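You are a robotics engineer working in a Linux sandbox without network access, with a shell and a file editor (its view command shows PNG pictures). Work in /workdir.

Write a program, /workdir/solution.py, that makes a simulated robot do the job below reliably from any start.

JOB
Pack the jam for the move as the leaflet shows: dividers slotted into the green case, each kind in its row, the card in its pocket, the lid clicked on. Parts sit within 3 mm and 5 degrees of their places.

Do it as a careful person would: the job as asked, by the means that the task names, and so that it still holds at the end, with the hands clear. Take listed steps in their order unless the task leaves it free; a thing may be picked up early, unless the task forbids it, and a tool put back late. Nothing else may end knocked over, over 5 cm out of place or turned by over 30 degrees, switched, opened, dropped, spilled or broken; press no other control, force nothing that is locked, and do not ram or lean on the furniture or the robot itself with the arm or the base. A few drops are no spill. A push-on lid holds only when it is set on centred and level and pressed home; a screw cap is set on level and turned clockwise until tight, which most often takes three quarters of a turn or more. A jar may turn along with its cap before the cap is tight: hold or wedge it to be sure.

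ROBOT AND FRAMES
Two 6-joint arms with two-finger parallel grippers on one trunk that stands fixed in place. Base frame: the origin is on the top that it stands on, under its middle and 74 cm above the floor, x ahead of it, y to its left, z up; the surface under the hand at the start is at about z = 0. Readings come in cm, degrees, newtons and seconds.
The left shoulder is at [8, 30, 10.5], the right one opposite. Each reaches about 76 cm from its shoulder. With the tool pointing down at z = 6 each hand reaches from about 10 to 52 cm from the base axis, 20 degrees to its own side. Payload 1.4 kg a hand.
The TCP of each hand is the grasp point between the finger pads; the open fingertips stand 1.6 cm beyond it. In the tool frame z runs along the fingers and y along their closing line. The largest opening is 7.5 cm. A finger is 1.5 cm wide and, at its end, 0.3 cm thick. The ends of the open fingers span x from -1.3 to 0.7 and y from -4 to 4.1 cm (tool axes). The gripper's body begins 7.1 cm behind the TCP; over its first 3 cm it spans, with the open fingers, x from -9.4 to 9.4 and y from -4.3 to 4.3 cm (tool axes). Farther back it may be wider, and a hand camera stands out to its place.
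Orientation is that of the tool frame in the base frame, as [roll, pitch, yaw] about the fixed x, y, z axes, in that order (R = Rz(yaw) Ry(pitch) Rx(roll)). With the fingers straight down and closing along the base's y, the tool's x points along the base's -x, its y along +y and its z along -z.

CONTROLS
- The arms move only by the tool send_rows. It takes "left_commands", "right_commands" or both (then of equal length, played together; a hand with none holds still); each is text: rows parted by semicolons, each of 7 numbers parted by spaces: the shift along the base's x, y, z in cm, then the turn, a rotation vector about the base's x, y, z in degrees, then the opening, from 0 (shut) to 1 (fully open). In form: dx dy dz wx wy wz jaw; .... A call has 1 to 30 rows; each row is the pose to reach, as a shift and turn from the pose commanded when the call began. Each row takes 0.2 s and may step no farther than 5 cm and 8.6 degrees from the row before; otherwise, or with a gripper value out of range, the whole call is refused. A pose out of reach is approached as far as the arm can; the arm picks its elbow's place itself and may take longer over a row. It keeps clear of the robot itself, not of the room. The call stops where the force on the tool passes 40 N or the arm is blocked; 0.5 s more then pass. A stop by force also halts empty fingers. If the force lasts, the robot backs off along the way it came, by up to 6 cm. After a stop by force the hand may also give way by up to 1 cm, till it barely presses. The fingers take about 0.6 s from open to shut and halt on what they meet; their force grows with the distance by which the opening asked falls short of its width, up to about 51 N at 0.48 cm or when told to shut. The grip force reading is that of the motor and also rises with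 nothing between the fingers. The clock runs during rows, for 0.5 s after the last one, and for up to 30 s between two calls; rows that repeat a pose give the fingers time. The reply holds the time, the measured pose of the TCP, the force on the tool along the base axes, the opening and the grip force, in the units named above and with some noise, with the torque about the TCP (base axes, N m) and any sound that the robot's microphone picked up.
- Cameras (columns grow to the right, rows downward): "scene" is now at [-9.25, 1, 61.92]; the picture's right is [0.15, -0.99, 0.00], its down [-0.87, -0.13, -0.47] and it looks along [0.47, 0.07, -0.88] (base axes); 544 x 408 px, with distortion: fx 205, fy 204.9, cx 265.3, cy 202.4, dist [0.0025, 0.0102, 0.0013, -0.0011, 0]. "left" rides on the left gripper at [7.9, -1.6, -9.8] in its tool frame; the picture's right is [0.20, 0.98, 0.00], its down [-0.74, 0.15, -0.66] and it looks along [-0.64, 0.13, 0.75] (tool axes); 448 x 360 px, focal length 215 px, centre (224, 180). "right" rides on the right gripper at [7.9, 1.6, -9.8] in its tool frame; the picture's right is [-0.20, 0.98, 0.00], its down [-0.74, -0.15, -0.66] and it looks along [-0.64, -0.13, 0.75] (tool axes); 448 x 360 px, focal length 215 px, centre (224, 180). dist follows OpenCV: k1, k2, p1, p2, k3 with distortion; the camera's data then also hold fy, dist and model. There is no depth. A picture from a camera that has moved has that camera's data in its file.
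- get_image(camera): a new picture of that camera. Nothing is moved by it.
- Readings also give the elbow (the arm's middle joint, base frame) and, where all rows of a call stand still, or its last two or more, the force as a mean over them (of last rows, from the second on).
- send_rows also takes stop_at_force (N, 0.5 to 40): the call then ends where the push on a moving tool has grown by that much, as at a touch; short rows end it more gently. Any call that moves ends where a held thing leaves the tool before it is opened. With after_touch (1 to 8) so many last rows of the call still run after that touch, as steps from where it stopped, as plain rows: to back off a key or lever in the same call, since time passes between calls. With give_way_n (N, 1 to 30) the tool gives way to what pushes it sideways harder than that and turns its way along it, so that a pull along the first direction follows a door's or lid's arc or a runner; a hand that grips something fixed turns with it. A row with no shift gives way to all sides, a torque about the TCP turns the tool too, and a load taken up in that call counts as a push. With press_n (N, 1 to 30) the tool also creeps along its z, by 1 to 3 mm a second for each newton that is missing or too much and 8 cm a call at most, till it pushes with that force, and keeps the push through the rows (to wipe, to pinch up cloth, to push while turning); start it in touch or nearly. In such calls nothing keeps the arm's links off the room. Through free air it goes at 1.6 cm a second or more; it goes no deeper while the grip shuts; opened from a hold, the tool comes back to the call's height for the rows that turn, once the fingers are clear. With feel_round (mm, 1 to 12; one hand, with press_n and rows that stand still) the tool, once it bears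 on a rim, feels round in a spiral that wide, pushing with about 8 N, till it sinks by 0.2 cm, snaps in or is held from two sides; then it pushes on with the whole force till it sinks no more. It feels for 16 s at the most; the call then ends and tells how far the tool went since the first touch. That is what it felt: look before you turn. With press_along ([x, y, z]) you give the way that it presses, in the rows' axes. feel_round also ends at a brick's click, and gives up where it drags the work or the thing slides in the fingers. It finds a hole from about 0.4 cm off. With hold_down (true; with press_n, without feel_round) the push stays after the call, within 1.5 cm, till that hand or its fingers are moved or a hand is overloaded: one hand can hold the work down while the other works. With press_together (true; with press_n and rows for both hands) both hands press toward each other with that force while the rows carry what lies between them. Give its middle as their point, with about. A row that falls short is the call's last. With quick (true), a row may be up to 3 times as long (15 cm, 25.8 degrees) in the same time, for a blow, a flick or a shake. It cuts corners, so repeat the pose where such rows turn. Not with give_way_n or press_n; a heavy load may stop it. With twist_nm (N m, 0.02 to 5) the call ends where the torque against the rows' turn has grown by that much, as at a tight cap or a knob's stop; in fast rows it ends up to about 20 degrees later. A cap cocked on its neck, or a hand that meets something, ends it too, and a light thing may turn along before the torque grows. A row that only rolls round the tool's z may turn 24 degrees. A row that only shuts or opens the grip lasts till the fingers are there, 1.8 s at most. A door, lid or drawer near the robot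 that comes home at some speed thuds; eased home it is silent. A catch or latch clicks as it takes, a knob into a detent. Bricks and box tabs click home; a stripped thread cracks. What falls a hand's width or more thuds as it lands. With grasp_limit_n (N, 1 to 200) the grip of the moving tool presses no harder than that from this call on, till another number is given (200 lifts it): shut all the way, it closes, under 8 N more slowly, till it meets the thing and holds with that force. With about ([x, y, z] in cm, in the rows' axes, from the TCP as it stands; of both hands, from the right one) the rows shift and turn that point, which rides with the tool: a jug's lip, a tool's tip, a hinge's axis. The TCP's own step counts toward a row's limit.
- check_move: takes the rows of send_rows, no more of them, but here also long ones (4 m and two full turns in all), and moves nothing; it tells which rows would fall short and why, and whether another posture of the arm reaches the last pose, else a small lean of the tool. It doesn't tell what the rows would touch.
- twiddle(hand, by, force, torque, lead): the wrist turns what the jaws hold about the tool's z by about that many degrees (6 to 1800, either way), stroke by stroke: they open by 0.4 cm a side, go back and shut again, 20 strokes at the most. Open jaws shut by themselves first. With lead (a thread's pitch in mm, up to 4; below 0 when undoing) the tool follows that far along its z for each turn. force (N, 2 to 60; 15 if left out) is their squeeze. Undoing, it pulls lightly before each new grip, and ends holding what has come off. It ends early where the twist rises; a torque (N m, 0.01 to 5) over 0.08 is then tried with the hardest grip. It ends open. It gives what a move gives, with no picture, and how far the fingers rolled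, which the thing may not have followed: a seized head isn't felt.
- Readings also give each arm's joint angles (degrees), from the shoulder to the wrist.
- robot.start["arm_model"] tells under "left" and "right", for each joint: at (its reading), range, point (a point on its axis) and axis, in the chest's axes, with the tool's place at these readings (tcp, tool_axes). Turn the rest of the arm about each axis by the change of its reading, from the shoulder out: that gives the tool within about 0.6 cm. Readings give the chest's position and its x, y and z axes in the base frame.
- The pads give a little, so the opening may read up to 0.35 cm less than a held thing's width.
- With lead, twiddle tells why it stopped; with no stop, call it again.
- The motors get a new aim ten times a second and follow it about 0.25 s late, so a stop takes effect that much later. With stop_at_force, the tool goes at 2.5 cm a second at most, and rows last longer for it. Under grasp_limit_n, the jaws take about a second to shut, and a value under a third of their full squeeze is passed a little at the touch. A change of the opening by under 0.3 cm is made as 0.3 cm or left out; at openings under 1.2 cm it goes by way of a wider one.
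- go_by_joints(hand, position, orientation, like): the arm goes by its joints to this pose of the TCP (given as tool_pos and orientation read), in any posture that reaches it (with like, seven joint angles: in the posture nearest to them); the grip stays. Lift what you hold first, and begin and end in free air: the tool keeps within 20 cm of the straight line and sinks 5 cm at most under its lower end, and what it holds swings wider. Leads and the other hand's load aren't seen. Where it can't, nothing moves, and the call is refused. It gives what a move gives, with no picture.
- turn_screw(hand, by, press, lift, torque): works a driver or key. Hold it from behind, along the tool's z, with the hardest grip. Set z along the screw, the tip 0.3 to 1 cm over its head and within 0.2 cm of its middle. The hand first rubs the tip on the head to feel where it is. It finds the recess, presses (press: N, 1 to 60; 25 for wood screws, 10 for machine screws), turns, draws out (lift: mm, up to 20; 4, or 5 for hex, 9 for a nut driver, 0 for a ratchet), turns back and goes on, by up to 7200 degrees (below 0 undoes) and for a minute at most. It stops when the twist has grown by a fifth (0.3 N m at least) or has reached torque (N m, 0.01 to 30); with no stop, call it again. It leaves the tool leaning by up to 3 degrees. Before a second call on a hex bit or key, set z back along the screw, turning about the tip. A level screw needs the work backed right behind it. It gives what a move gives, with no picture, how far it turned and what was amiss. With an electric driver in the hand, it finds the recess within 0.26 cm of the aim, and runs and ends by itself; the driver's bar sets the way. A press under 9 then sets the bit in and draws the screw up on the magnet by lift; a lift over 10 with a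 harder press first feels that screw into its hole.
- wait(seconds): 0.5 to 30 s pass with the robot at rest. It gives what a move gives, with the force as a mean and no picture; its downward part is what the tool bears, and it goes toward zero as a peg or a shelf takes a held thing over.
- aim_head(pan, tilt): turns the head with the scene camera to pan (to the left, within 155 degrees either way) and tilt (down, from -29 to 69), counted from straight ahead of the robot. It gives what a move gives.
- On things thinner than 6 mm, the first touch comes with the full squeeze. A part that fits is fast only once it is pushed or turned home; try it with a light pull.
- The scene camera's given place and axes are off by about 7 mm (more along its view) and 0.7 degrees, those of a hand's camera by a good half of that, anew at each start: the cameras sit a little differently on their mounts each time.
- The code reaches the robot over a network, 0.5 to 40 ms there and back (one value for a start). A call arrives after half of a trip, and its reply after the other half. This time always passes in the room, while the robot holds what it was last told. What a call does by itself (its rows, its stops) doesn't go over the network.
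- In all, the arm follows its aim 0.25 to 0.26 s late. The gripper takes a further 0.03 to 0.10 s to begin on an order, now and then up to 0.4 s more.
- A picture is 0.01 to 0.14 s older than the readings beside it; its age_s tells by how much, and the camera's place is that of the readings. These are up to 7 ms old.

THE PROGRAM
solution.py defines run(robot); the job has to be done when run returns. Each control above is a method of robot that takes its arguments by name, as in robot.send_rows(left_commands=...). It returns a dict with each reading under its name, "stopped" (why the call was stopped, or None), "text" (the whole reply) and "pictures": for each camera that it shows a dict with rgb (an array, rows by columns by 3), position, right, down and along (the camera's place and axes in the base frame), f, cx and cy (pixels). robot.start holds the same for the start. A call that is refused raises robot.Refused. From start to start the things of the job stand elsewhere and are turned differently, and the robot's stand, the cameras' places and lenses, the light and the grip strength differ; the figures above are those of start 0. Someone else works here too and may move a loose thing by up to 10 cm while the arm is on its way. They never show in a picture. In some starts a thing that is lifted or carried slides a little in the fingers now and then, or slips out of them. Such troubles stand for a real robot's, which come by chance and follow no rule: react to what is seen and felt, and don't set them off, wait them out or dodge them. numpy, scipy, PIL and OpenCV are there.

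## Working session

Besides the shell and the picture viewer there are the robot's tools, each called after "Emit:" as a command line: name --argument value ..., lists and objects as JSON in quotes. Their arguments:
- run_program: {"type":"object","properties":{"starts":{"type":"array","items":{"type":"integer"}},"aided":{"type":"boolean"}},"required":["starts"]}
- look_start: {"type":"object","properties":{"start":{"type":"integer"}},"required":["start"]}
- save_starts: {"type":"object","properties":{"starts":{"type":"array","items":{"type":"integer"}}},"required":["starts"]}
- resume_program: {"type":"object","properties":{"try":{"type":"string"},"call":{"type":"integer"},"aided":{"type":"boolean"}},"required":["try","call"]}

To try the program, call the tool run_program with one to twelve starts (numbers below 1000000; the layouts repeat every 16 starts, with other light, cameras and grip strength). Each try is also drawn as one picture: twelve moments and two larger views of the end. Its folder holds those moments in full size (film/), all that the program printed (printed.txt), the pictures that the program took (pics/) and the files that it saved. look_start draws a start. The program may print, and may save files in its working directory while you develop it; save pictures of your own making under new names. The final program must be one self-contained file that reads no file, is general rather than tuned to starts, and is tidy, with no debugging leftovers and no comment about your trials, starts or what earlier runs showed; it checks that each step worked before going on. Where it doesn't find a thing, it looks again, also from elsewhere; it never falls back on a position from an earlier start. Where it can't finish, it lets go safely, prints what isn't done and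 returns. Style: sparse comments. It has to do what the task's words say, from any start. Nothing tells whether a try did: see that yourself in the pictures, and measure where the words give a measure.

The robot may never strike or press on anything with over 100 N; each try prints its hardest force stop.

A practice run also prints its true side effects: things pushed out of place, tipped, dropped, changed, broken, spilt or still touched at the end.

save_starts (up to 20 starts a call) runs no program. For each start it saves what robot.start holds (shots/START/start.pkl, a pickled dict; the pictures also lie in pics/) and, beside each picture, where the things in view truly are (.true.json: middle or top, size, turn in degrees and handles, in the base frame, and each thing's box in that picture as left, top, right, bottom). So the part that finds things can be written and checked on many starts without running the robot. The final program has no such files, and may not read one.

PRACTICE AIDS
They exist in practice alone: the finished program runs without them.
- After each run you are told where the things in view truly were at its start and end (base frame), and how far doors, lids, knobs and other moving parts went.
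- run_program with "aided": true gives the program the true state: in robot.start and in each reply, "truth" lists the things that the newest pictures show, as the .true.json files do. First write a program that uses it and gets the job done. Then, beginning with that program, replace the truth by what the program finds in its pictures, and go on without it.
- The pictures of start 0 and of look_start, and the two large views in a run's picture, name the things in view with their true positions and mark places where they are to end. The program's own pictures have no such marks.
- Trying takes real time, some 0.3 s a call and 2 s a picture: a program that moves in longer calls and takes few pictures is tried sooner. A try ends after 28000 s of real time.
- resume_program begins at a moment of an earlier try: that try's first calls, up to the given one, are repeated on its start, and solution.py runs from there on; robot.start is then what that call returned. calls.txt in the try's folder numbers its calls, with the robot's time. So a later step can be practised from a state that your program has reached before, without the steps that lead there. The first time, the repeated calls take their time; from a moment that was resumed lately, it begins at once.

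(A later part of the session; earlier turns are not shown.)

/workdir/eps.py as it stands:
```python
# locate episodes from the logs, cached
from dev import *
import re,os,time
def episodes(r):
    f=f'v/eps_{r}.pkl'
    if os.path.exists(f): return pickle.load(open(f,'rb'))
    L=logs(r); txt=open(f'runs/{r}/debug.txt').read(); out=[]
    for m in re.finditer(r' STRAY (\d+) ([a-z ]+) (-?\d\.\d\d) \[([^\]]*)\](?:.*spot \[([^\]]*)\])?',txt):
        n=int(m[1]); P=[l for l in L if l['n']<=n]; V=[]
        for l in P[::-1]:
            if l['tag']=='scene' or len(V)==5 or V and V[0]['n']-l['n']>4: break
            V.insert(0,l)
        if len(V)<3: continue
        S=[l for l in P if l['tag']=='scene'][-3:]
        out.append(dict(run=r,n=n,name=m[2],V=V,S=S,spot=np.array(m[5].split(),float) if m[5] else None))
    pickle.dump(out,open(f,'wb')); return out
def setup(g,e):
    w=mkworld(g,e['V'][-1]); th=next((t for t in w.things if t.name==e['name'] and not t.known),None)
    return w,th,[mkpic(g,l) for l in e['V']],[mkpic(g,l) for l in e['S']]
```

```bash
cd /workdir && sed -n 1,380p src/job.py
```

```text
# ---------------------------------------------------------------- handling

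class Grips:
    """Ways to hold a thing: poses of the pads in its frame, and the turns that leave the thing alike.

    The fingers close along its y, or from edge to edge in the directions `across`: then gently, and the
    last `sink` of the way may be barred by what it lies on.
    """

    def __init__(self, name, points, width, opening, leans, best=None, across=None):
        sides = [np.eye(3)] if across is None else spin(1, across) @ spin(0, 90)
        ways = list(itertools.product(sides, points, leans))
        pads = np.array([pose(side @ spin(1, -lean) @ DOWN, point) for side, point, lean in ways])
        if best is None:
            cost = 4 - np.tanh(apply(inv(pads), [UP * BULK[name][0][2] / 2])[:, 0, 0] / 2)
        else:
            cost = ((np.array(leans) - best) / 20) ** 2
        body = apply(pads, Arm.BODY[:, :3] - PAD)
        free = (distance(body, np.eye(4), BULK[name][0]) - Arm.BODY[:, 3]).min(1) > 0.5
        self.pads, self.tool, self.cost = pads[free], pads[free] @ pose(p=-PAD), cost[free]
        self.width, self.opening, self.usual = width, opening, best is not None
        self.squeeze, self.sink = (200, 0.0) if across is None else (8, 1.1)
        self.turns = flat(0, 0, np.arange(0, 360, 15 if name in KINDS else 180))

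    def at(self, T, tool=None):
        """Tool poses, by turn and grip, for the thing at poses T."""
        return T[..., None, None, :, :] @ self.turns[:, None] @ (self.tool if tool is None else tool)


def all_grips(name):
    """The usual grips from above come first; the others are for a thing that lies askew."""
    leans, round_about, aslant = range(-15, 36, 5), range(0, 360, 20), range(-30, 46, 15)
    if name == 'lid':
        return [Grips(name, [(0, 0, 4.5)], 1.6, 4.0, leans, 0)]
    if name == 'card':
        return [Grips(name, [(2, 0, 6)], 0.3, 2.0, leans, -8),
                Grips(name, patch((-2, 2), (1.2, 5.6)), 0.3, 2.0, round_about),
                Grips(name, [(0, 0, 2.4)], 6.4, 7.5, aslant, across=(90, -90))]
    if name in KINDS:
        return [Grips(name, [(0, 0, 6.3)], 4.5, 6.2, range(-15, 56, 5), 5),
                Grips(name, [(0, 0, 6.3)], 4.5, 5.2, range(-30, 31, 10)),
                Grips(name, [(0, 0, 3.0)], 4.9, 6.6, range(40, 321, 10))]
    return [Grips(name, [(-1.3, 0, 3.3)], 0.3, 2.0, leans, -5),
            Grips(name, patch((-7.3, -5.5, 5.5, 7.3), (1.1, 3.3)), 0.3, 2.0, round_about),
            Grips(name, patch((-7, -5, 5, 7), [2.2]), 4.4, 5.8, aslant, across=(0, 180))]


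GRIPS = {name: all_grips(name) for name in WEIGHTS}


def usual(thing):
    return GRIPS[thing.name][0]


def release(width):
    """An opening that just lets go of a width."""
    return max(width + 0.7, 1.4)


class Site:
    """A place for a thing: it goes in from the height `clear` and meets its seat's mouth at `entry`."""

    def __init__(self, carrier, local, entry=0.0, clear=JAR_TOP, lead=0.0):
        self.carrier, self.local, self.entry, self.clear = carrier, local, entry, clear
        self.seat = local[2, 3] if carrier else 0.0
        self.lead, self.thing, self.tries = np.array([0, lead]), None, 0

    @property
    def T(self):
        return self.carrier.T @ self.local if self.carrier else self.local


class Packer(World):
    VIEWS = [(0, 14, 0, 0), (-3, 13, 5, 60), (-2, 12, 0, 100), (-6, 16, 25, 0),
             (4, 13, -15, 0), (-3, 13, 5, -60), (-2, 12, 0, -100)]
    VIEWS_OF_STRAYS = [(0, 16, 0, 100), (-2, 16, 5, 50), (2, 16, 0, 0), (-2, 16, 5, -50), (0, 16, 0, -100)]

    # Getting to know the arms

    def view(self, arm, spot, back, height, lean, turn):
        """Joint angles from which the hand's camera sees a spot, as near to the wish as they can be."""
        away = spot - arm.chain.base[:2]
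        bearing = np.degrees(np.arctan2(away[1], away[0]))
        for pull in range(0, 30, 3):
            T = flat(*spot, bearing) @ flat(-pull, 0, turn * max(1 - pull / 25, 0.2))
            q, more = arm.solve_leaning(T @ pose(spin(1, -lean) @ DOWN, (-back, 0, height)), np.zeros(3), 5)
            if more < 25 and arm.clearance(q) > 3.5:
                return q
        raise Trouble('the %s hand cannot get a view' % arm.name)

    def calibrate(self, arm):
        """Learns the arm's errors from views of the case."""
        seen = 0
        for wish in self.VIEWS:
            arm.travel(self.view(arm, self.case.xy, *wish))
            pic = arm.look()
            fit, accept = self.measure(pic, self.case, (12, 6, 3, 2, 2))
            if fit.share < 0.5 or not seen:
                self.belief.loosen(self.case.slot, np.multiply((1, 1, 3), seen > 0))
                start = self.search(pic, self.case, self.case.T, 6, 0.5, range(-12, 13, 3))[1]
                fit, accept = self.measure(pic, self.case, (20, 12, 6, 3, 2, 2), start)
            if fit.share > 0.5 and fit.count > 35:
                accept()
                self.turn_to_pocket(self.pocket_evidence(pic))
                seen += 1
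        arm.park()
        return seen > 3

    # Planning

    def rate(self, arm, tool, upright, clear, width, ignore, way=(0.0,)):
        """Cost of tool poses that are reached from distances `way` back, rise `upright`, then to `clear`."""
        q = arm.solve(tool[..., None, :, :] @ shift(z=-np.array(way)))
        cost = np.maximum(arm.strain(q).max(-1), arm.strain(arm.solve(shift(z=upright) @ tool)))
        ok = np.isfinite(cost)
        if ok.any():
            lean = arm.solve_leaning(shift(z=clear) @ tool[ok], PAD, 3)[1]
            with self.supposing({a: a.parking() for a in self.arms if a is not arm}):
                room = arm.clearance(q[ok], width, ignore).min(-1)
            cost[ok] += (lean / 15) ** 2 + np.where(room > 0, 0.3 / (np.abs(room) + 0.1), np.inf)
        return cost

    @contextlib.contextmanager
    def supposing(self, postures):
        before = {arm: arm.q for arm in postures}
        for arm in postures:
            arm.q = postures[arm]
        yield
        for arm in before:
            arm.q = before[arm]

    def rate_usual(self, arm, thing, tool, carrier, upright, clear, width):
        cost = self.rate(arm, tool, upright, clear, width, [thing] + [self.case] * (carrier is self.case))
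        return np.where((tilt(tool) > 142) | (carrier is None), cost, np.inf)

    def opening(self, thing):
        return release(usual(thing).width) if thing.carrier is self.case else usual(thing).opening

    def rate_pick(self, arm, thing, T=None):
        """By turn and grip, for the thing where it is, or at poses T on the table."""
        T, carrier = (thing.T, thing.carrier) if T is None else (T, None)
        upright = {self.rack: 1.8, self.case: RIM}.get(carrier, 0.6)
        return self.rate_usual(arm, thing, usual(thing).at(T), carrier, upright, 6, self.opening(thing))

    def rate_put(self, arm, thing, site, held=False):
        """By grip, at the best turn; for the grip that the thing is held by, by turn."""
        tool = usual(thing).at(site.T, inv(thing.local) if held else None)
        return self.rate_usual(arm, thing, tool, site.carrier, site.entry + 0.6 - site.seat,
                               site.clear + 1 - site.seat, release(usual(thing).width)).min(-1 if held else -2)

    def plan(self, things, sites):
        """The cheapest (cost, arm, thing, site, turn, grip) that takes a thing straight to a site."""
        plans = []
        for arm in self.arms:
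            puts = [self.rate_put(arm, things[0], site) for site in sites]
            for thing in things:
                picks = self.rate_pick(arm, thing) + usual(thing).cost
                for site, put in zip(sites, puts):
                    cost = picks + put
                    plans.append((cost.min(), arm, thing, site) + least(cost))
        return min(plans, key=lambda plan: plan[0])

    def stopovers(self, thing, sites):
        """Free poses on the table, what it costs each arm's grips to be there, and the cost from there on."""
        x, y = np.meshgrid(np.arange(12, 42, 3), np.arange(-36, 37, 3))
        poses = np.concatenate([flat(x.ravel(), y.ravel(), yaw)
                                for yaw in ([0] if thing in self.jars else range(0, 180, 30))])
        poses = poses[self.room(apply(poses, np.vstack([thing.skin, thing.middle])) * [1, 1, 0] + UP * 2.1,
                                [thing]).min(-1) > 2]
        if not len(poses):
            raise Trouble('there is no room to set down the %s' % thing.name)
        there = {arm: self.rate_pick(arm, thing, poses).min(1) + usual(thing).cost for arm in self.arms}
        onward = [(there[arm] + self.rate_put(arm, thing, site)).min(1) for arm in self.arms for site in sites]
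        return poses, there, np.min(onward, 0) if sites else np.zeros(len(poses))

    def relay(self, things, sites):
        """The cheapest plan that takes a thing to a stopover."""
        plans = []
        for thing in things:
            poses, there, onward = self.stopovers(thing, sites)
            for arm in self.arms:
                cost = self.rate_pick(arm, thing) + there[arm][:, None] + onward[:, None, None]
                spot, turn, grip = least(cost)
                plans.append((cost.min(), arm, thing, Site(None, poses[spot]), turn, grip))
        return min(plans, key=lambda plan: plan[0])

    def stopover_for_load(self, arm, sites):
        poses, _, onward = self.stopovers(arm.held, sites)
        cost = self.rate_put(arm, arm.held, Site(None, poses), True).min(1) + onward
        return Site(None, poses[cost.argmin()]) if np.isfinite(cost.min()) else None

    def plan_rescue(self, thing, T):
        """The cheapest (cost, arm, grips, turn, grip) for a thing that lies askew at pose T."""
        plans, T = [], shift(z=max(-apply(T, thing.skin)[:, 2].min(), 0)) @ T
        upright = RIM if distance(apply(T, thing.middle), self.case.T, self.case.bulk[0]) < 0 else 1.8
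        for arm, grips in itertools.product(self.arms, GRIPS[thing.name]):
            way = grips.sink + np.array([0, 0.7, 1.4, 2.5, 4, 7])
            cost = self.rate(arm, grips.at(T), upright, 7, grips.opening, [thing, self.case], way) + grips.cost
            plans.append((cost.min(), arm, grips) + least(cost))
        return min(plans, key=lambda plan: plan[0])

    def plan_drag(self, thing):
        """The cheapest (arm, tool pose, move) that draws a thing under shut fingertips to where fingers fit."""
        ignore, middle, plans = [thing, self.case], apply(thing.T, thing.middle), [(np.inf,)]
        moves = np.concatenate([spin(2, np.arange(0, 360, 10))[:, :, 0] * length for length in (2, 4, 7, 11, 15)])
        paths = pose(p=moves[:, None] * np.linspace(0, 1, 9)[:, None])
        room = self.room(apply(paths @ thing.T, thing.skin) * [1, 1, 0] + UP * (middle[2] + 1.5), ignore).min(-1)
        free = (room.min(1) > np.minimum(room[:, 0], 0.3) - 0.2) & (np.abs(middle + moves - (25, 0, 0)) < (25, 52, 9)).all(1)
        turns = spin(2, np.arange(0, 360, 15))[:, None] @ spin(1, -np.arange(-15, 31, 15)) @ DOWN
        tools = (pose(turns, middle + UP * (thing.bulk[0][1] + thing.bulk[0][3])) @ pose(p=-TIP)).reshape(-1, 4, 4)
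        order = np.argsort(0.02 * norm(moves) - room[:, -1])
        for i in order[free[order]][:30:2] if thing is not self.lid else []:
            onward = self.plan_rescue(thing, paths[i, -1] @ thing.T)[0] + 0.1 * norm(moves[i])
            for arm in self.arms:
                cost = self.rate(arm, paths[i, ::4, None] @ tools, 1.8, 7, 0, ignore, (0.9, 3)).max(0) + onward
                plans.append((cost.min(), arm, tools[cost.argmin()], paths[i, -1]))
        plan = min(plans, key=lambda plan: plan[0])
        if np.isinf(plan[0]):
            raise Trouble('no hand can get at the %s' % thing.name)
        return plan[1:]

    def plan_handover(self, giver, taker, sites):
        """The giver's joint angles, and the taker's (grips, turn, grip), that bring the load on best."""
        thing, way = giver.held, shift(z=-np.array([0, 3.5, 7]))
        spots = list(itertools.product((25, 32), (-7, 0, 7), (19, 25)))
        turns = Rotation.from_quat(np.random.default_rng(0).normal(size=(2500, 4))).as_matrix()
        T = pose(turns[:, None], spots).reshape(-1, 4, 4) @ pose(p=-thing.middle)
        offers = giver.solve(T[:, None] @ inv(thing.local) @ way)
        effort = giver.strain(offers).max(1) + 8 / np.maximum(giver.chain.margin(offers).min(1), 1)
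        best = np.argsort(effort)[:600]
        (given, radii), plans = giver.hand(giver.width + 1.5), []
        for grips in GRIPS[thing.name]:
            tools, (hand, more) = grips.at(thing.local), taker.hand(grips.opening + 1)
            apart = np.min([(norm(apply(tools @ back, hand)[..., None, :] - given) - more[:, None] - radii)
                            .min((-1, -2)) for back in way], 0)
            onward = 10 * (not grips.usual) + grips.cost + np.where(apart > 1.3, 3 / np.abs(apart), np.inf)
            if grips.usual and thing in self.plates:
                onward += np.min([self.rate_put(taker, thing, site) for site in sites], 0)
            q = taker.solve(grips.at(T[best]))
            cost = effort[best, None, None] + onward + taker.strain(q) + 20 / np.maximum(taker.chain.margin(q), 1)
            plans += [(cost.flat[i], grips) + np.unravel_index(i, cost.shape) for i in np.argsort(cost, None)[:150]]
        for cost, grips, i, turn, grip in sorted(plans, key=lambda plan: plan[0]):
            offer, q = offers[best[i], 0], taker.solve(grips.at(T[best[i]])[turn, grip] @ way)
            with self.supposing({giver: offer, taker: taker.parking()}):
                free = (giver.clearance(offer, None, [thing], giver.load()) > 2.5
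                        and taker.clearance(q, grips.opening + 1, [thing]).min() > 0)
            if free and np.isfinite(cost) and taker.chain.margin(q).min() > 5:
                return offer, grips, turn, grip
        raise Trouble('the %s cannot be handed over' % thing.name)

    # Looking

    def sight(self, pic, thing, span=0.0):
        """Corrects the place of a thing on the table, and the arm's errors, from a hand's picture."""
        start = self.search(pic, thing, thing.T, span, 0.3, range(-6, 7, 3))[1] if span else None
        fit, accept = self.measure(pic, thing, start=start)
        good = fit.share > (0.35 if self.veiled else 0.45) and fit.count > 15
        if good:
            accept()
        return fit.share * good

    def shifted(self, pic, thing, share):
        """Whether a thing fits better some way off: a long one that is shifted along itself half fits anywhere."""
        spot = self.search(pic, thing, thing.T, 10.2, 0.6, range(-15, 16, 5))[1]
        spot = self.search(pic, thing, spot, 0.9, 0.3, range(-4, 5, 2))[1]
        step = gap(np.eye(4), inv(thing.T) @ spot)
        fit = self.refit(pic, thing, np.zeros(3), (0.3, 0.3, 0.1, 0.3, 0.3, 1.5), guess=step)[0]
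        return norm((step + fit.x)[:2]) > 0.7 and fit.share > share + 0.05

    def follow_up(self, arm, thing, span=0.0):
        """Looks at a thing that may have been shifted a little; returns the picture."""
        pic = clear = arm.look()
        if self.veiled:
            clear = pic.unveiled(apply(inv(pic.T) @ self.lid.T, self.lid.skin))
        self.belief.loosen(thing.slot, (0.03, 0.03, 0.1))
        share = self.sight(clear, thing, span)
        if not share:
            self.belief.loosen(thing.slot, (1, 1, 3))
            share = self.sight(clear, thing, 2.4)
        if not share or share < 0.75 and thing not in self.jars and self.shifted(clear, thing, share):
            raise Lost(thing)
        pic.T = clear.T
        return pic

    def check_load(self, arm, pic, first=False, doubt=False):
        """Makes sure of the thing in the hand, and notices where it has slid in the fingers."""
        thing, point = arm.held, apply(inv(arm.held.local), PAD)
        near, local = self.refit(pic, thing, point, (0.15, 0.03, 0.1, 0.15, 0.4, 0.15))
        if near.share < (0.93 if doubt else 0.65):
            guesses = list(itertools.product((-0.6, 0, 0.6), (0, -0.6), range(-21, 22, 7)))
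            if thing in self.plates:
                guesses += itertools.product(np.arange(-3, 3.1, 0.75), (-0.6, 0.6), (-7, 0, 7))
            fits = [self.refit(pic, thing, point, (0.3, 0.03, 0.3, 0.15, 2.5, 0.15), guess=np.array([x, 0, z, 0, a, 0]))
                    for x, z, a in guesses]
            wide, slid = max(fits, key=lambda fit: fit[0].share - 0.002 * tilt(inv(thing.local) @ fit[1]))
            if wide.share > max(0.7, near.share + (0.06 if doubt else 0.13)):
                thing.local = slid
                return
        if near.share > 0.6 and norm(near.x[:3]) > 0.15 or near.share > 0.3 and first:
            thing.local = local

    def pinpoint(self, pic, thing, spread):
        """The pose on its carrier that a thing has in a picture, if it is seen well, else the one it had."""
        guesses = np.vstack([np.zeros(6), np.eye(3, 6), -np.eye(3, 6)]) * spread
        reaches = (16, 8, 4, 2, 2) if spread > 0.6 else (8, 4, 2, 2)
        fit, local = max((self.refit(pic, thing, thing.middle, np.repeat([0.6, 3], 3) * spread, reaches, guess)
                          for guess in guesses), key=lambda fit: fit[0].share)
        return local if fit.share > 0.4 and fit.count > 12 else thing.local

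    def locate(self, thing, scene):
        """Looks for a lost thing from several sides: where it was last, then where its colour shows."""
        key = thing.shapes[0].key
        for spot in [thing.xy, *self.seeds(self.without_known(scene), key, 3, 3)]:
            for _ in range(2):
                views = self.look_over(spot)
                stray = Stray(self, thing, spot, views + scene[-3:])
                score, T = stray.search()
                last, spot = spot, apply(T, thing.middle)[:2]
                if score < stray.ENOUGH or norm(spot - last) < 9:
                    break
            if score > stray.ENOUGH:
                thing.ride(Table, T)
                poses = np.array([self.pinpoint(pic, thing, 0.7) for pic in views] + [T])
                step = np.median(gap(np.eye(4), inv(T) @ poses), 0)
                T = T @ twist(step) @ stray.right_way_up(zip(views, poses))
                thing.ride(Table, T)
                if thing not in self.plates and tilt(T) < 7 and T[2, 3] < 0.6 < self.room(T[:3, 3] + UP, [thing]):
                    thing.stand(T, (0.5, 0.5, 3))
                return

    def seats(self, thing):
        """The free slots and cells that a thing can fall into, as (carrier, pose on it)."""
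        seats = [(self.case, site.local) for things, sites in self.steps() for site in sites
                 if things[0].bulk == thing.bulk and thing is not self.lid]
        if thing in self.plates and self.rack.known:
            seats += [(self.rack, shift(x, y, RACK_FLOOR)) for y in range(-6, 7, 3) for x in np.arange(-3, 3.1, 0.3)]
        return [(carrier, local) for carrier, local in seats if carrier.known and not any(
            other.carrier is carrier and norm((other.local - local)[int(carrier is self.rack):2, 3]) < 1
            for other in self.things)]

    def look_over(self, spot):
        arm, views = min(self.arms, key=lambda arm: abs(norm(spot - arm.chain.base[:2]) - 28)), []
        for other in self.arms:
            other.park()
        for wish in self.VIEWS_OF_STRAYS:
            with contextlib.suppress(Trouble):
                arm.travel(self.view(arm, spot, *wish))
                views.append(arm.look())
        return views

    def misfit(self, arm, thing, site):
        """How a thing that stands in its seat is off, and how well it is seen there."""
        pic = self.follow_up(arm, self.case)
        carrier, local = thing.carrier, thing.local
        thing.ride(self.case, site.local)
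        sigma = (0.3, 0.3, 0.001, 0.1, 0.1, 0.1) if thing in self.jars else (0.1, 0.1, 0.2, 1.5, 1, 0.5)
        fit = self.refit(pic, thing, np.zeros(3), sigma, (12, 6, 3, 2, 2))[0]
        thing.ride(carrier, local)
        return fit.x, fit.share

    # Taking and setting down

    def make_way(self, arm):
        for other in self.arms:
            if other is not arm:
                other.park()

    def hover(self, arm, T, pivot):
        q, lean = arm.solve_leaning(T, pivot, 3)
        if np.isinf(lean):
            raise Trouble('the %s arm cannot reach' % arm.name)
        arm.travel(q)

    def rise(self, arm, height):
        """Straight up until the pads, or the load's foot, are at a height."""
        pivot, low = (arm.held.local[:3, 3], arm.held.bottom) if arm.held else (PAD, apply(arm.T, PAD)[2])
        if low < height:
            arm.line(shift(z=height - low) @ arm.T, pivot)
```

```bash
cd /workdir && sed -n 380,730p src/job.py
```

```text
            arm.line(shift(z=height - low) @ arm.T, pivot)

    def approach(self, arm, thing, turn, grip):
        grips, base = usual(thing), thing.carrier or thing
        self.make_way(arm)
        arm.open_to(self.opening(thing))
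        tool = thing.T @ grips.turns[turn] @ grips.tool[grip]
        self.hover(arm, shift(z=max(4.0, 10.3 - tool[2, 3])) @ tool, PAD)
        pic = self.follow_up(arm, base, 2.4)
        for jar in self.jars:
            if jar is not thing and jar.known and not jar.carrier and norm(jar.xy - thing.xy) < 13:
                self.sight(pic, jar, 1.2)

    def take(self, arm, thing, turn, grip):
        grips, base = usual(thing), thing.carrier or thing

        def tool(z=0.0):
            return shift(z=z) @ thing.T @ grips.turns[turn] @ grips.tool[grip]

        arm.line(tool(2.3), PAD)
        self.follow_up(arm, base)
        arm.settle(tool(2.3), PAD, 0.25, 2)
        arm.line(tool(), PAD, 1.0)
        self.follow_up(arm, base)
        if arm.settle(tool(), PAD, 0.15, 2) > 0.6:
            raise Trouble('the fingers do not get down to the %s' % thing.name)
        bottom = thing.bottom
        self.grasp(arm, thing, thing.T @ grips.turns[turn], grips)
        thing.ready = True
        if base is self.case:
            arm.line(shift(z=RIM + 0.5 - bottom) @ arm.T, thing.local[:3, 3], 1.0)
        self.rise(arm, 8.0)
        self.check_load(arm, arm.look(), True)

    def grasp(self, arm, thing, T, grips, grip=0):
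        """Shuts the fingers on a thing at pose T; the pads centre it and square it up."""
        pads, opening = inv(arm.T) @ T @ grips.pads[grip], arm.width
        arm.open_to(0, grips.squeeze)
        if abs(arm.width - grips.width) > 0.6 or arm.width < 0.08:
            arm.open_to(opening)
            raise Trouble('the fingers miss the %s' % thing.name) if thing.carrier in self.arms else Lost(thing)
        pitch = np.degrees(np.arctan2(pads[0, 2], pads[2, 2]))
        thing.ride(arm, pose(spin(1, pitch), pads[:3, 3] * [1, 0, 1]) @ inv(grips.pads[grip]))
        arm.held, arm.held_width, arm.lift = thing, arm.width, WEIGHTS[thing.name]

    def seize(self, arm, thing, grips, turn, grip):
        """Closes in on a thing that lies askew or in the other hand, along the fingers."""
        def tool(back):
            return thing.T @ grips.turns[turn] @ grips.tool[grip] @ shift(z=-back)

        arm.open_to(grips.opening + (thing.carrier in self.arms))
        self.hover(arm, tool(7), PAD)
        try:
            for spread, back in ((1.0, 5), (0.5, 3.5), (0.3, 1.3), (0.15, 1.3)):
                thing.local = self.pinpoint(arm.look(), thing, spread)
                off = arm.settle(tool(back), PAD, 0.2, 1)
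            if off > 0.8:
                raise Trouble('the fingers do not get to the %s' % thing.name)
            arm.line(tool(-0.3 if grips.sink and apply(thing.T, thing.middle)[2] < 1 else 0), PAD, 0.5)
            self.grasp(arm, thing, thing.T @ grips.turns[turn], grips, grip)
        except Trouble:
            arm.line(arm.T @ shift(z=-5), PAD, 1.0)
            raise
        thing.ready = grips.usual and thing in self.plates

    def rescue(self, thing):
        cost, arm, grips, turn, grip = self.plan_rescue(thing, thing.T)
        if np.isinf(cost):
            return self.drag(thing)
        self.make_way(arm)
        self.seize(arm, thing, grips, turn, grip)
        arm.line(shift(z=1.8) @ arm.T, PAD, 0.5)
        self.rise(arm, 8.0)
        if grips.usual:
            self.check_load(arm, arm.look(), True)

    def drag(self, thing):
        arm, tool, move = self.plan_drag(thing)
        self.make_way(arm)
        arm.open_to(0)
        self.hover(arm, shift(z=7) @ tool, TIP)
        for spread, height in ((1.0, 4), (0.5, 1)):
            before, thing.local = apply(thing.T, thing.middle), self.pinpoint(arm.look(), thing, spread)
            tool = pose(p=apply(thing.T, thing.middle) - before) @ tool
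            arm.settle(shift(z=height) @ tool, TIP, 0.3, 1)
        arm.lift = -4.0
        try:
            for T in (tool, move @ tool):
                arm.line(shift(z=-0.3) @ T, TIP, 0.6)
        finally:
            arm.lift, thing.local = 0.0, move @ thing.local
            thing.lose()
        self.look_around()

    def hand_over(self, giver, sites):
        taker, thing = next(arm for arm in self.arms if arm is not giver), giver.held
        offer, grips, turn, grip = self.plan_handover(giver, taker, sites)
        taker.park()
        giver.travel(offer)
        self.seize(taker, thing, grips, turn, grip)
        giver.held, giver.lift = None, 0.0
        giver.open_to(giver.width + 1.5)
        giver.line(giver.T @ shift(z=-7), PAD, 1.0)
        giver.park()

    def put(self, arm, site):
        thing = arm.held
        cost = self.rate_put(arm, thing, site, True)
        if np.isinf(cost.min()):
            raise Trouble('the %s cannot be set down as it is held' % thing.name)
        turn = usual(thing).turns[cost.argmin()]

        def at(z, aside=site.lead):
            """The tool's pose and pivot that hold the thing's foot at height z over the site."""
            T = shift(z=z - site.seat) @ site.T @ shift(*aside) @ turn @ inv(thing.local)
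            return T, thing.local[:3, 3]

        self.make_way(arm)
        self.hover(arm, *at(max(site.clear + 1, 8)))
        if site.carrier:
            self.insert(arm, site, at)
        if thing is self.lid and site.carrier:
            self.press_lid(arm)
        else:
            self.set_down(arm, site, at)
        self.let_go(arm, site)
        for _ in range(3 if thing in self.jars and site.carrier else 0):
            off, share = self.misfit(arm, thing, site)
            if share < 0.4 or norm(off[:2]) < 0.15:
                break
            self.grasp(arm, thing, site.T @ twist(off) @ turn, usual(thing))
            self.set_down(arm, site, at)
            self.let_go(arm, site)
        self.rise(arm, max(10.0, apply(arm.T, PAD)[2] + 3))
        if site.carrier:
            self.check_seat(arm, thing, site)

    def insert(self, arm, site, at):
        """Lines the load up over its seat and feels it in, a little aside where it catches."""
        thing = arm.held

        def look(doubt=False):
            self.check_load(arm, self.follow_up(arm, self.case), doubt and thing in self.plates, doubt)

        look(thing in self.plates)
        arm.settle(*at(site.clear + 0.8), 0.4, 2)
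        asides = site.lead + [(0, 0), (0, 0), (0, -0.15), (0.15, 0), (-0.15, 0), (0, 0.2), (0.3, 0), (-0.3, 0)]
        for attempt, aside in enumerate(asides):
            arm.line(*at(site.entry + 0.6, aside), 1.0)
            for doubt in (attempt % 3 == 2, False):
                look(doubt)
                arm.settle(*at(site.entry + 0.6, aside), 0.06 if thing in self.plates else 0.1)
            z = max(site.entry - 1.2, site.seat + 0.2)
            arm.line(*at(z, aside), 0.5)
            if thing.T[2, 3] > (z + site.entry) / 2:
                continue
            if thing is not self.lid:
                arm.line(*at(site.seat + 0.4), 1.0)
            if thing.T[2, 3] < site.seat + 1.1:
                return look()
        raise Trouble('the %s does not go in' % thing.name)

    def set_down(self, arm, site, at):
        """Lowers the load onto its seat; a jar is set down again until it stands in the middle."""
        thing, aside = arm.held, np.zeros(2)
        centred = thing in self.jars and site.carrier
        for _ in range(4):
            arm.lift = WEIGHTS[thing.name]
            arm.line(*at(site.seat + 0.4, aside), 1.0)
            within = 0.08 if centred else 0.3
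            if thing.bottom > site.seat + 1.3 or arm.settle(*at(site.seat + 0.3, aside), within, 2) > 1:
                raise Trouble('something is in the way of the %s' % thing.name)
            arm.lift = 0.0
            arm.line(*at(site.seat - 0.2, aside), 0.5)
            off, share = self.misfit(arm, thing, site) if centred else (None, 0)
            if share < 0.4 or norm(off[:2]) < 0.11:
                return
            aside = np.clip(aside - 0.7 * off[:2], -0.5, 0.5)

    def let_go(self, arm, site):
        thing, arm.held, arm.lift = arm.held, None, 0.0
        arm.open_to(release(usual(thing).width))
        if site.carrier:
            thing.ride(site.carrier, site.local)
        else:
            thing.stand(site.T, (0.3, 0.3, 1))

    def check_seat(self, arm, thing, site):
        """Counts a site as filled once its thing is seen there; a jar off the middle is set again."""
        off, share = self.misfit(arm, thing, site)
        for wish in self.VIEWS[:3]:
            if share < 0.4:
                arm.travel(self.view(arm, self.case.xy, *wish))
                off, share = self.misfit(arm, thing, site)
        if share < 0.4:
            raise Lost(thing, 'is not seen in its place')
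        thing.ride(site.carrier, site.local @ twist(off))
        site.tries += 1
        if thing not in self.jars or norm(off[:3]) < 0.2 or site.tries > 2:
            site.thing = thing

    def press_lid(self, arm):
        """Presses harder and harder until the lid snaps on, then tries it with a light pull."""
        self.heard, force = '', 0.0
        arm.lift, arm.bias = 0.0, np.zeros(6)
        rest = np.tile(arm.solve(shift(z=LID_SEAT + 0.1 - self.lid.T[2, 3]) @ arm.T), (5, 1))
        while force < 36 and 'snap' not in self.heard:
            if arm.send(rest, -np.linspace(force, force + 4, 5)):
                force = 0.0
                break
            force += 4
        arm.send(rest, np.linspace(-force, 0, 5))
        height = self.lid.T[2, 3]
        arm.send(rest, np.linspace(2, 5, 5))
        held = self.lid.T[2, 3] - height < 0.45
        arm.send(rest)
        if not held:
            raise Trouble('the lid does not click on')

    # The job

    def pass_on(self, arm, sites):
        """Puts the load in a site; if its grip is unfit for that, on the table or into the other hand."""
        thing = arm.held
        costs = [self.rate_put(arm, thing, site, True).min() for site in sites]
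        if thing.ready and np.isfinite(min(costs)):
            return self.put(arm, sites[np.argmin(costs)])
        stopover = thing not in self.plates and self.stopover_for_load(arm, sites)
        return self.put(arm, stopover) if stopover else self.hand_over(arm, sites)

    def bring(self, things, sites):
        """Takes one of the things one step toward one of the sites."""
        for thing in things:
            if thing.carrier in self.arms:
                return self.pass_on(thing.carrier, sites)
        for thing in things:
            if thing.carrier is Table:
                return self.rescue(thing)
        plan = self.plan(things, sites)
        if plan[0] > 9 and not things[0].carrier:
            self.look_around()
            plan = min(self.plan(things, sites), self.relay(things, sites), key=lambda p: p[0])
        if np.isinf(plan[0]):
            raise Trouble('no arm can bring the %s' % things[0].name)
        _, arm, thing, site, turn, grip = plan
        self.approach(arm, thing, turn, grip)
        self.take(arm, thing, turn, grip)
        self.put(arm, site)

    def steps(self):
        case, plates = self.case, self.plates
        places = [flat(0, CELL / 2), flat(0, -CELL / 2), flat(CELL / 2, 0, 90), flat(-CELL / 2, 0, 90)]
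        for plate, place in zip(plates, places):
            yield [plate], [Site(case, place @ shift(z=FLOOR), RIM, RIM)]
        yield plates[4:], [Site(case, flat(0, POCKET, 0, FLOOR), 3.1, RIM, -0.12)]
        for name, row in zip(KINDS, (CELL, 0, -CELL)):
            yield ([jar for jar in self.jars if jar.name == name],
                   [Site(case, flat(x, row, 0, FLOOR), RIM, FLOOR + JAR_TOP) for x in (-CELL, 0, CELL)])
        yield [self.lid], [Site(case, flat(0, 0, 0, LID_SEAT), RIM + 0.3, FLOOR + JAR_TOP)]

    def prepare(self):
        for arm in self.arms:
            arm.calibrate_camera()
        before = self.scene_pictures()
        self.find_leaflet(before)
        self.find_case(before)
        for arm in self.arms:
            arm.park()
        for arm in self.arms:
            if not (self.case.known and self.calibrate(arm)):
                self.find_case(self.scene_pictures())
                if not (self.case.known and self.calibrate(arm)):
                    raise Trouble('the case is not found')
        pictures = self.scene_pictures()
        self.head = self.calibrate_head(pictures)
        for pic in before + pictures:
            pic.T = pic.T @ self.head
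        self.find_leaflet(pictures)
        self.survey(before + pictures)

    def look_around(self):
        """Finds everything anew; what the parked arms hide is sought with the arms elsewhere."""
        pictures, loose = [], [self.lid] + self.plates + self.jars
        carriers = {self.case} | {plate.carrier for plate in self.plates} & {self.rack}
        for bearing in (100, 45, 0):
            for arm in self.arms:
                with contextlib.suppress(Trouble):
                    self.rise(arm, 9.0 if arm.held else 12.5)
                arm.park(bearing)
            pictures += self.scene_pictures()
            self.survey(pictures)
            if all(thing.known for thing in carriers) and all(thing.known or thing.seen for thing in loose):
                break
        for thing in loose:
            if thing.seen and not thing.known:
                self.locate(thing, pictures[:3])

    def fill(self, things, sites):
        trouble, troubles = None, 0
        for _ in range(10 + 6 * len(sites)):
            try:
                if trouble:
                    self.recover(trouble)
                loose = [t for t in things if t in self.present() and all(site.thing is not t for site in sites)]
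                if not loose or not self.case.known:
                    raise Trouble('the %s is not found' % (self.case if loose else things[0]).name)
                self.bring([t for t in loose if t.carrier is self.case] or loose, [s for s in sites if not s.thing])
                trouble = None
            except Trouble as error:
                trouble, troubles = error, troubles + 1
                if troubles > 3 + len(sites):
                    break
            if all(site.thing for site in sites):
                return
        raise trouble or Trouble('the %s does not stay in its place' % things[0].name)

    def recover(self, trouble):
        for thing in self.things:
            if thing.carrier is Table or isinstance(trouble, Lost) and thing is trouble.thing:
                thing.lose()
        self.look_around()

    def finish(self):
        """Sets down whatever a hand still holds, and clears the hands."""
        for arm in self.arms:
            with contextlib.suppress(Trouble, self.robot.Refused):
                stopover = arm.held and self.stopover_for_load(arm, [])
                if stopover:
                    self.put(arm, stopover)
            with contextlib.suppress(Trouble, self.robot.Refused):
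                if arm.held:
                    arm.line(shift(z=-arm.held.bottom) @ arm.T, PAD, 0.5)
                    arm.drop()
                    arm.open_to(release(arm.width))
                self.rise(arm, 10.0)
                arm.park()


def run(robot):
    packer = Packer(robot)
    steps = list(packer.steps())
    try:
        packer.prepare()
        while steps:
            packer.fill(*steps[0])
            steps.pop(0)
    except (Trouble, robot.Refused) as trouble:
        print('Stopped: %s. Not in place: %s.' % (trouble, ', '.join(things[0].name for things, _ in steps)))
    packer.finish()
```

```bash
cd /workdir && ls runs | grep -E '^02[1-4]' | tr '\n' ' '; (for r in $(ls runs | grep -E '^02[1-4]' | awk 'NR%2==0'); do python t36.py $r; done > v/t36_a.txt 2>&1 &) ; (for r in $(ls runs | grep -E '^02[1-4]' | awk 'NR%2==1'); do python t36.py $r; done > v/t36_b.txt 2>&1 &)
```

```text
021_start0 021_start1 021_start11 021_start3 021_start4 021_start5 022_start0 022_start1 022_start11 022_start3 022_start4 022_start5 023_start0 023_start11 023_start2 023_start3 023_start5 023_start6 024_start0 024_start1 024_start3 024_start4 024_start5 024_start9 
```

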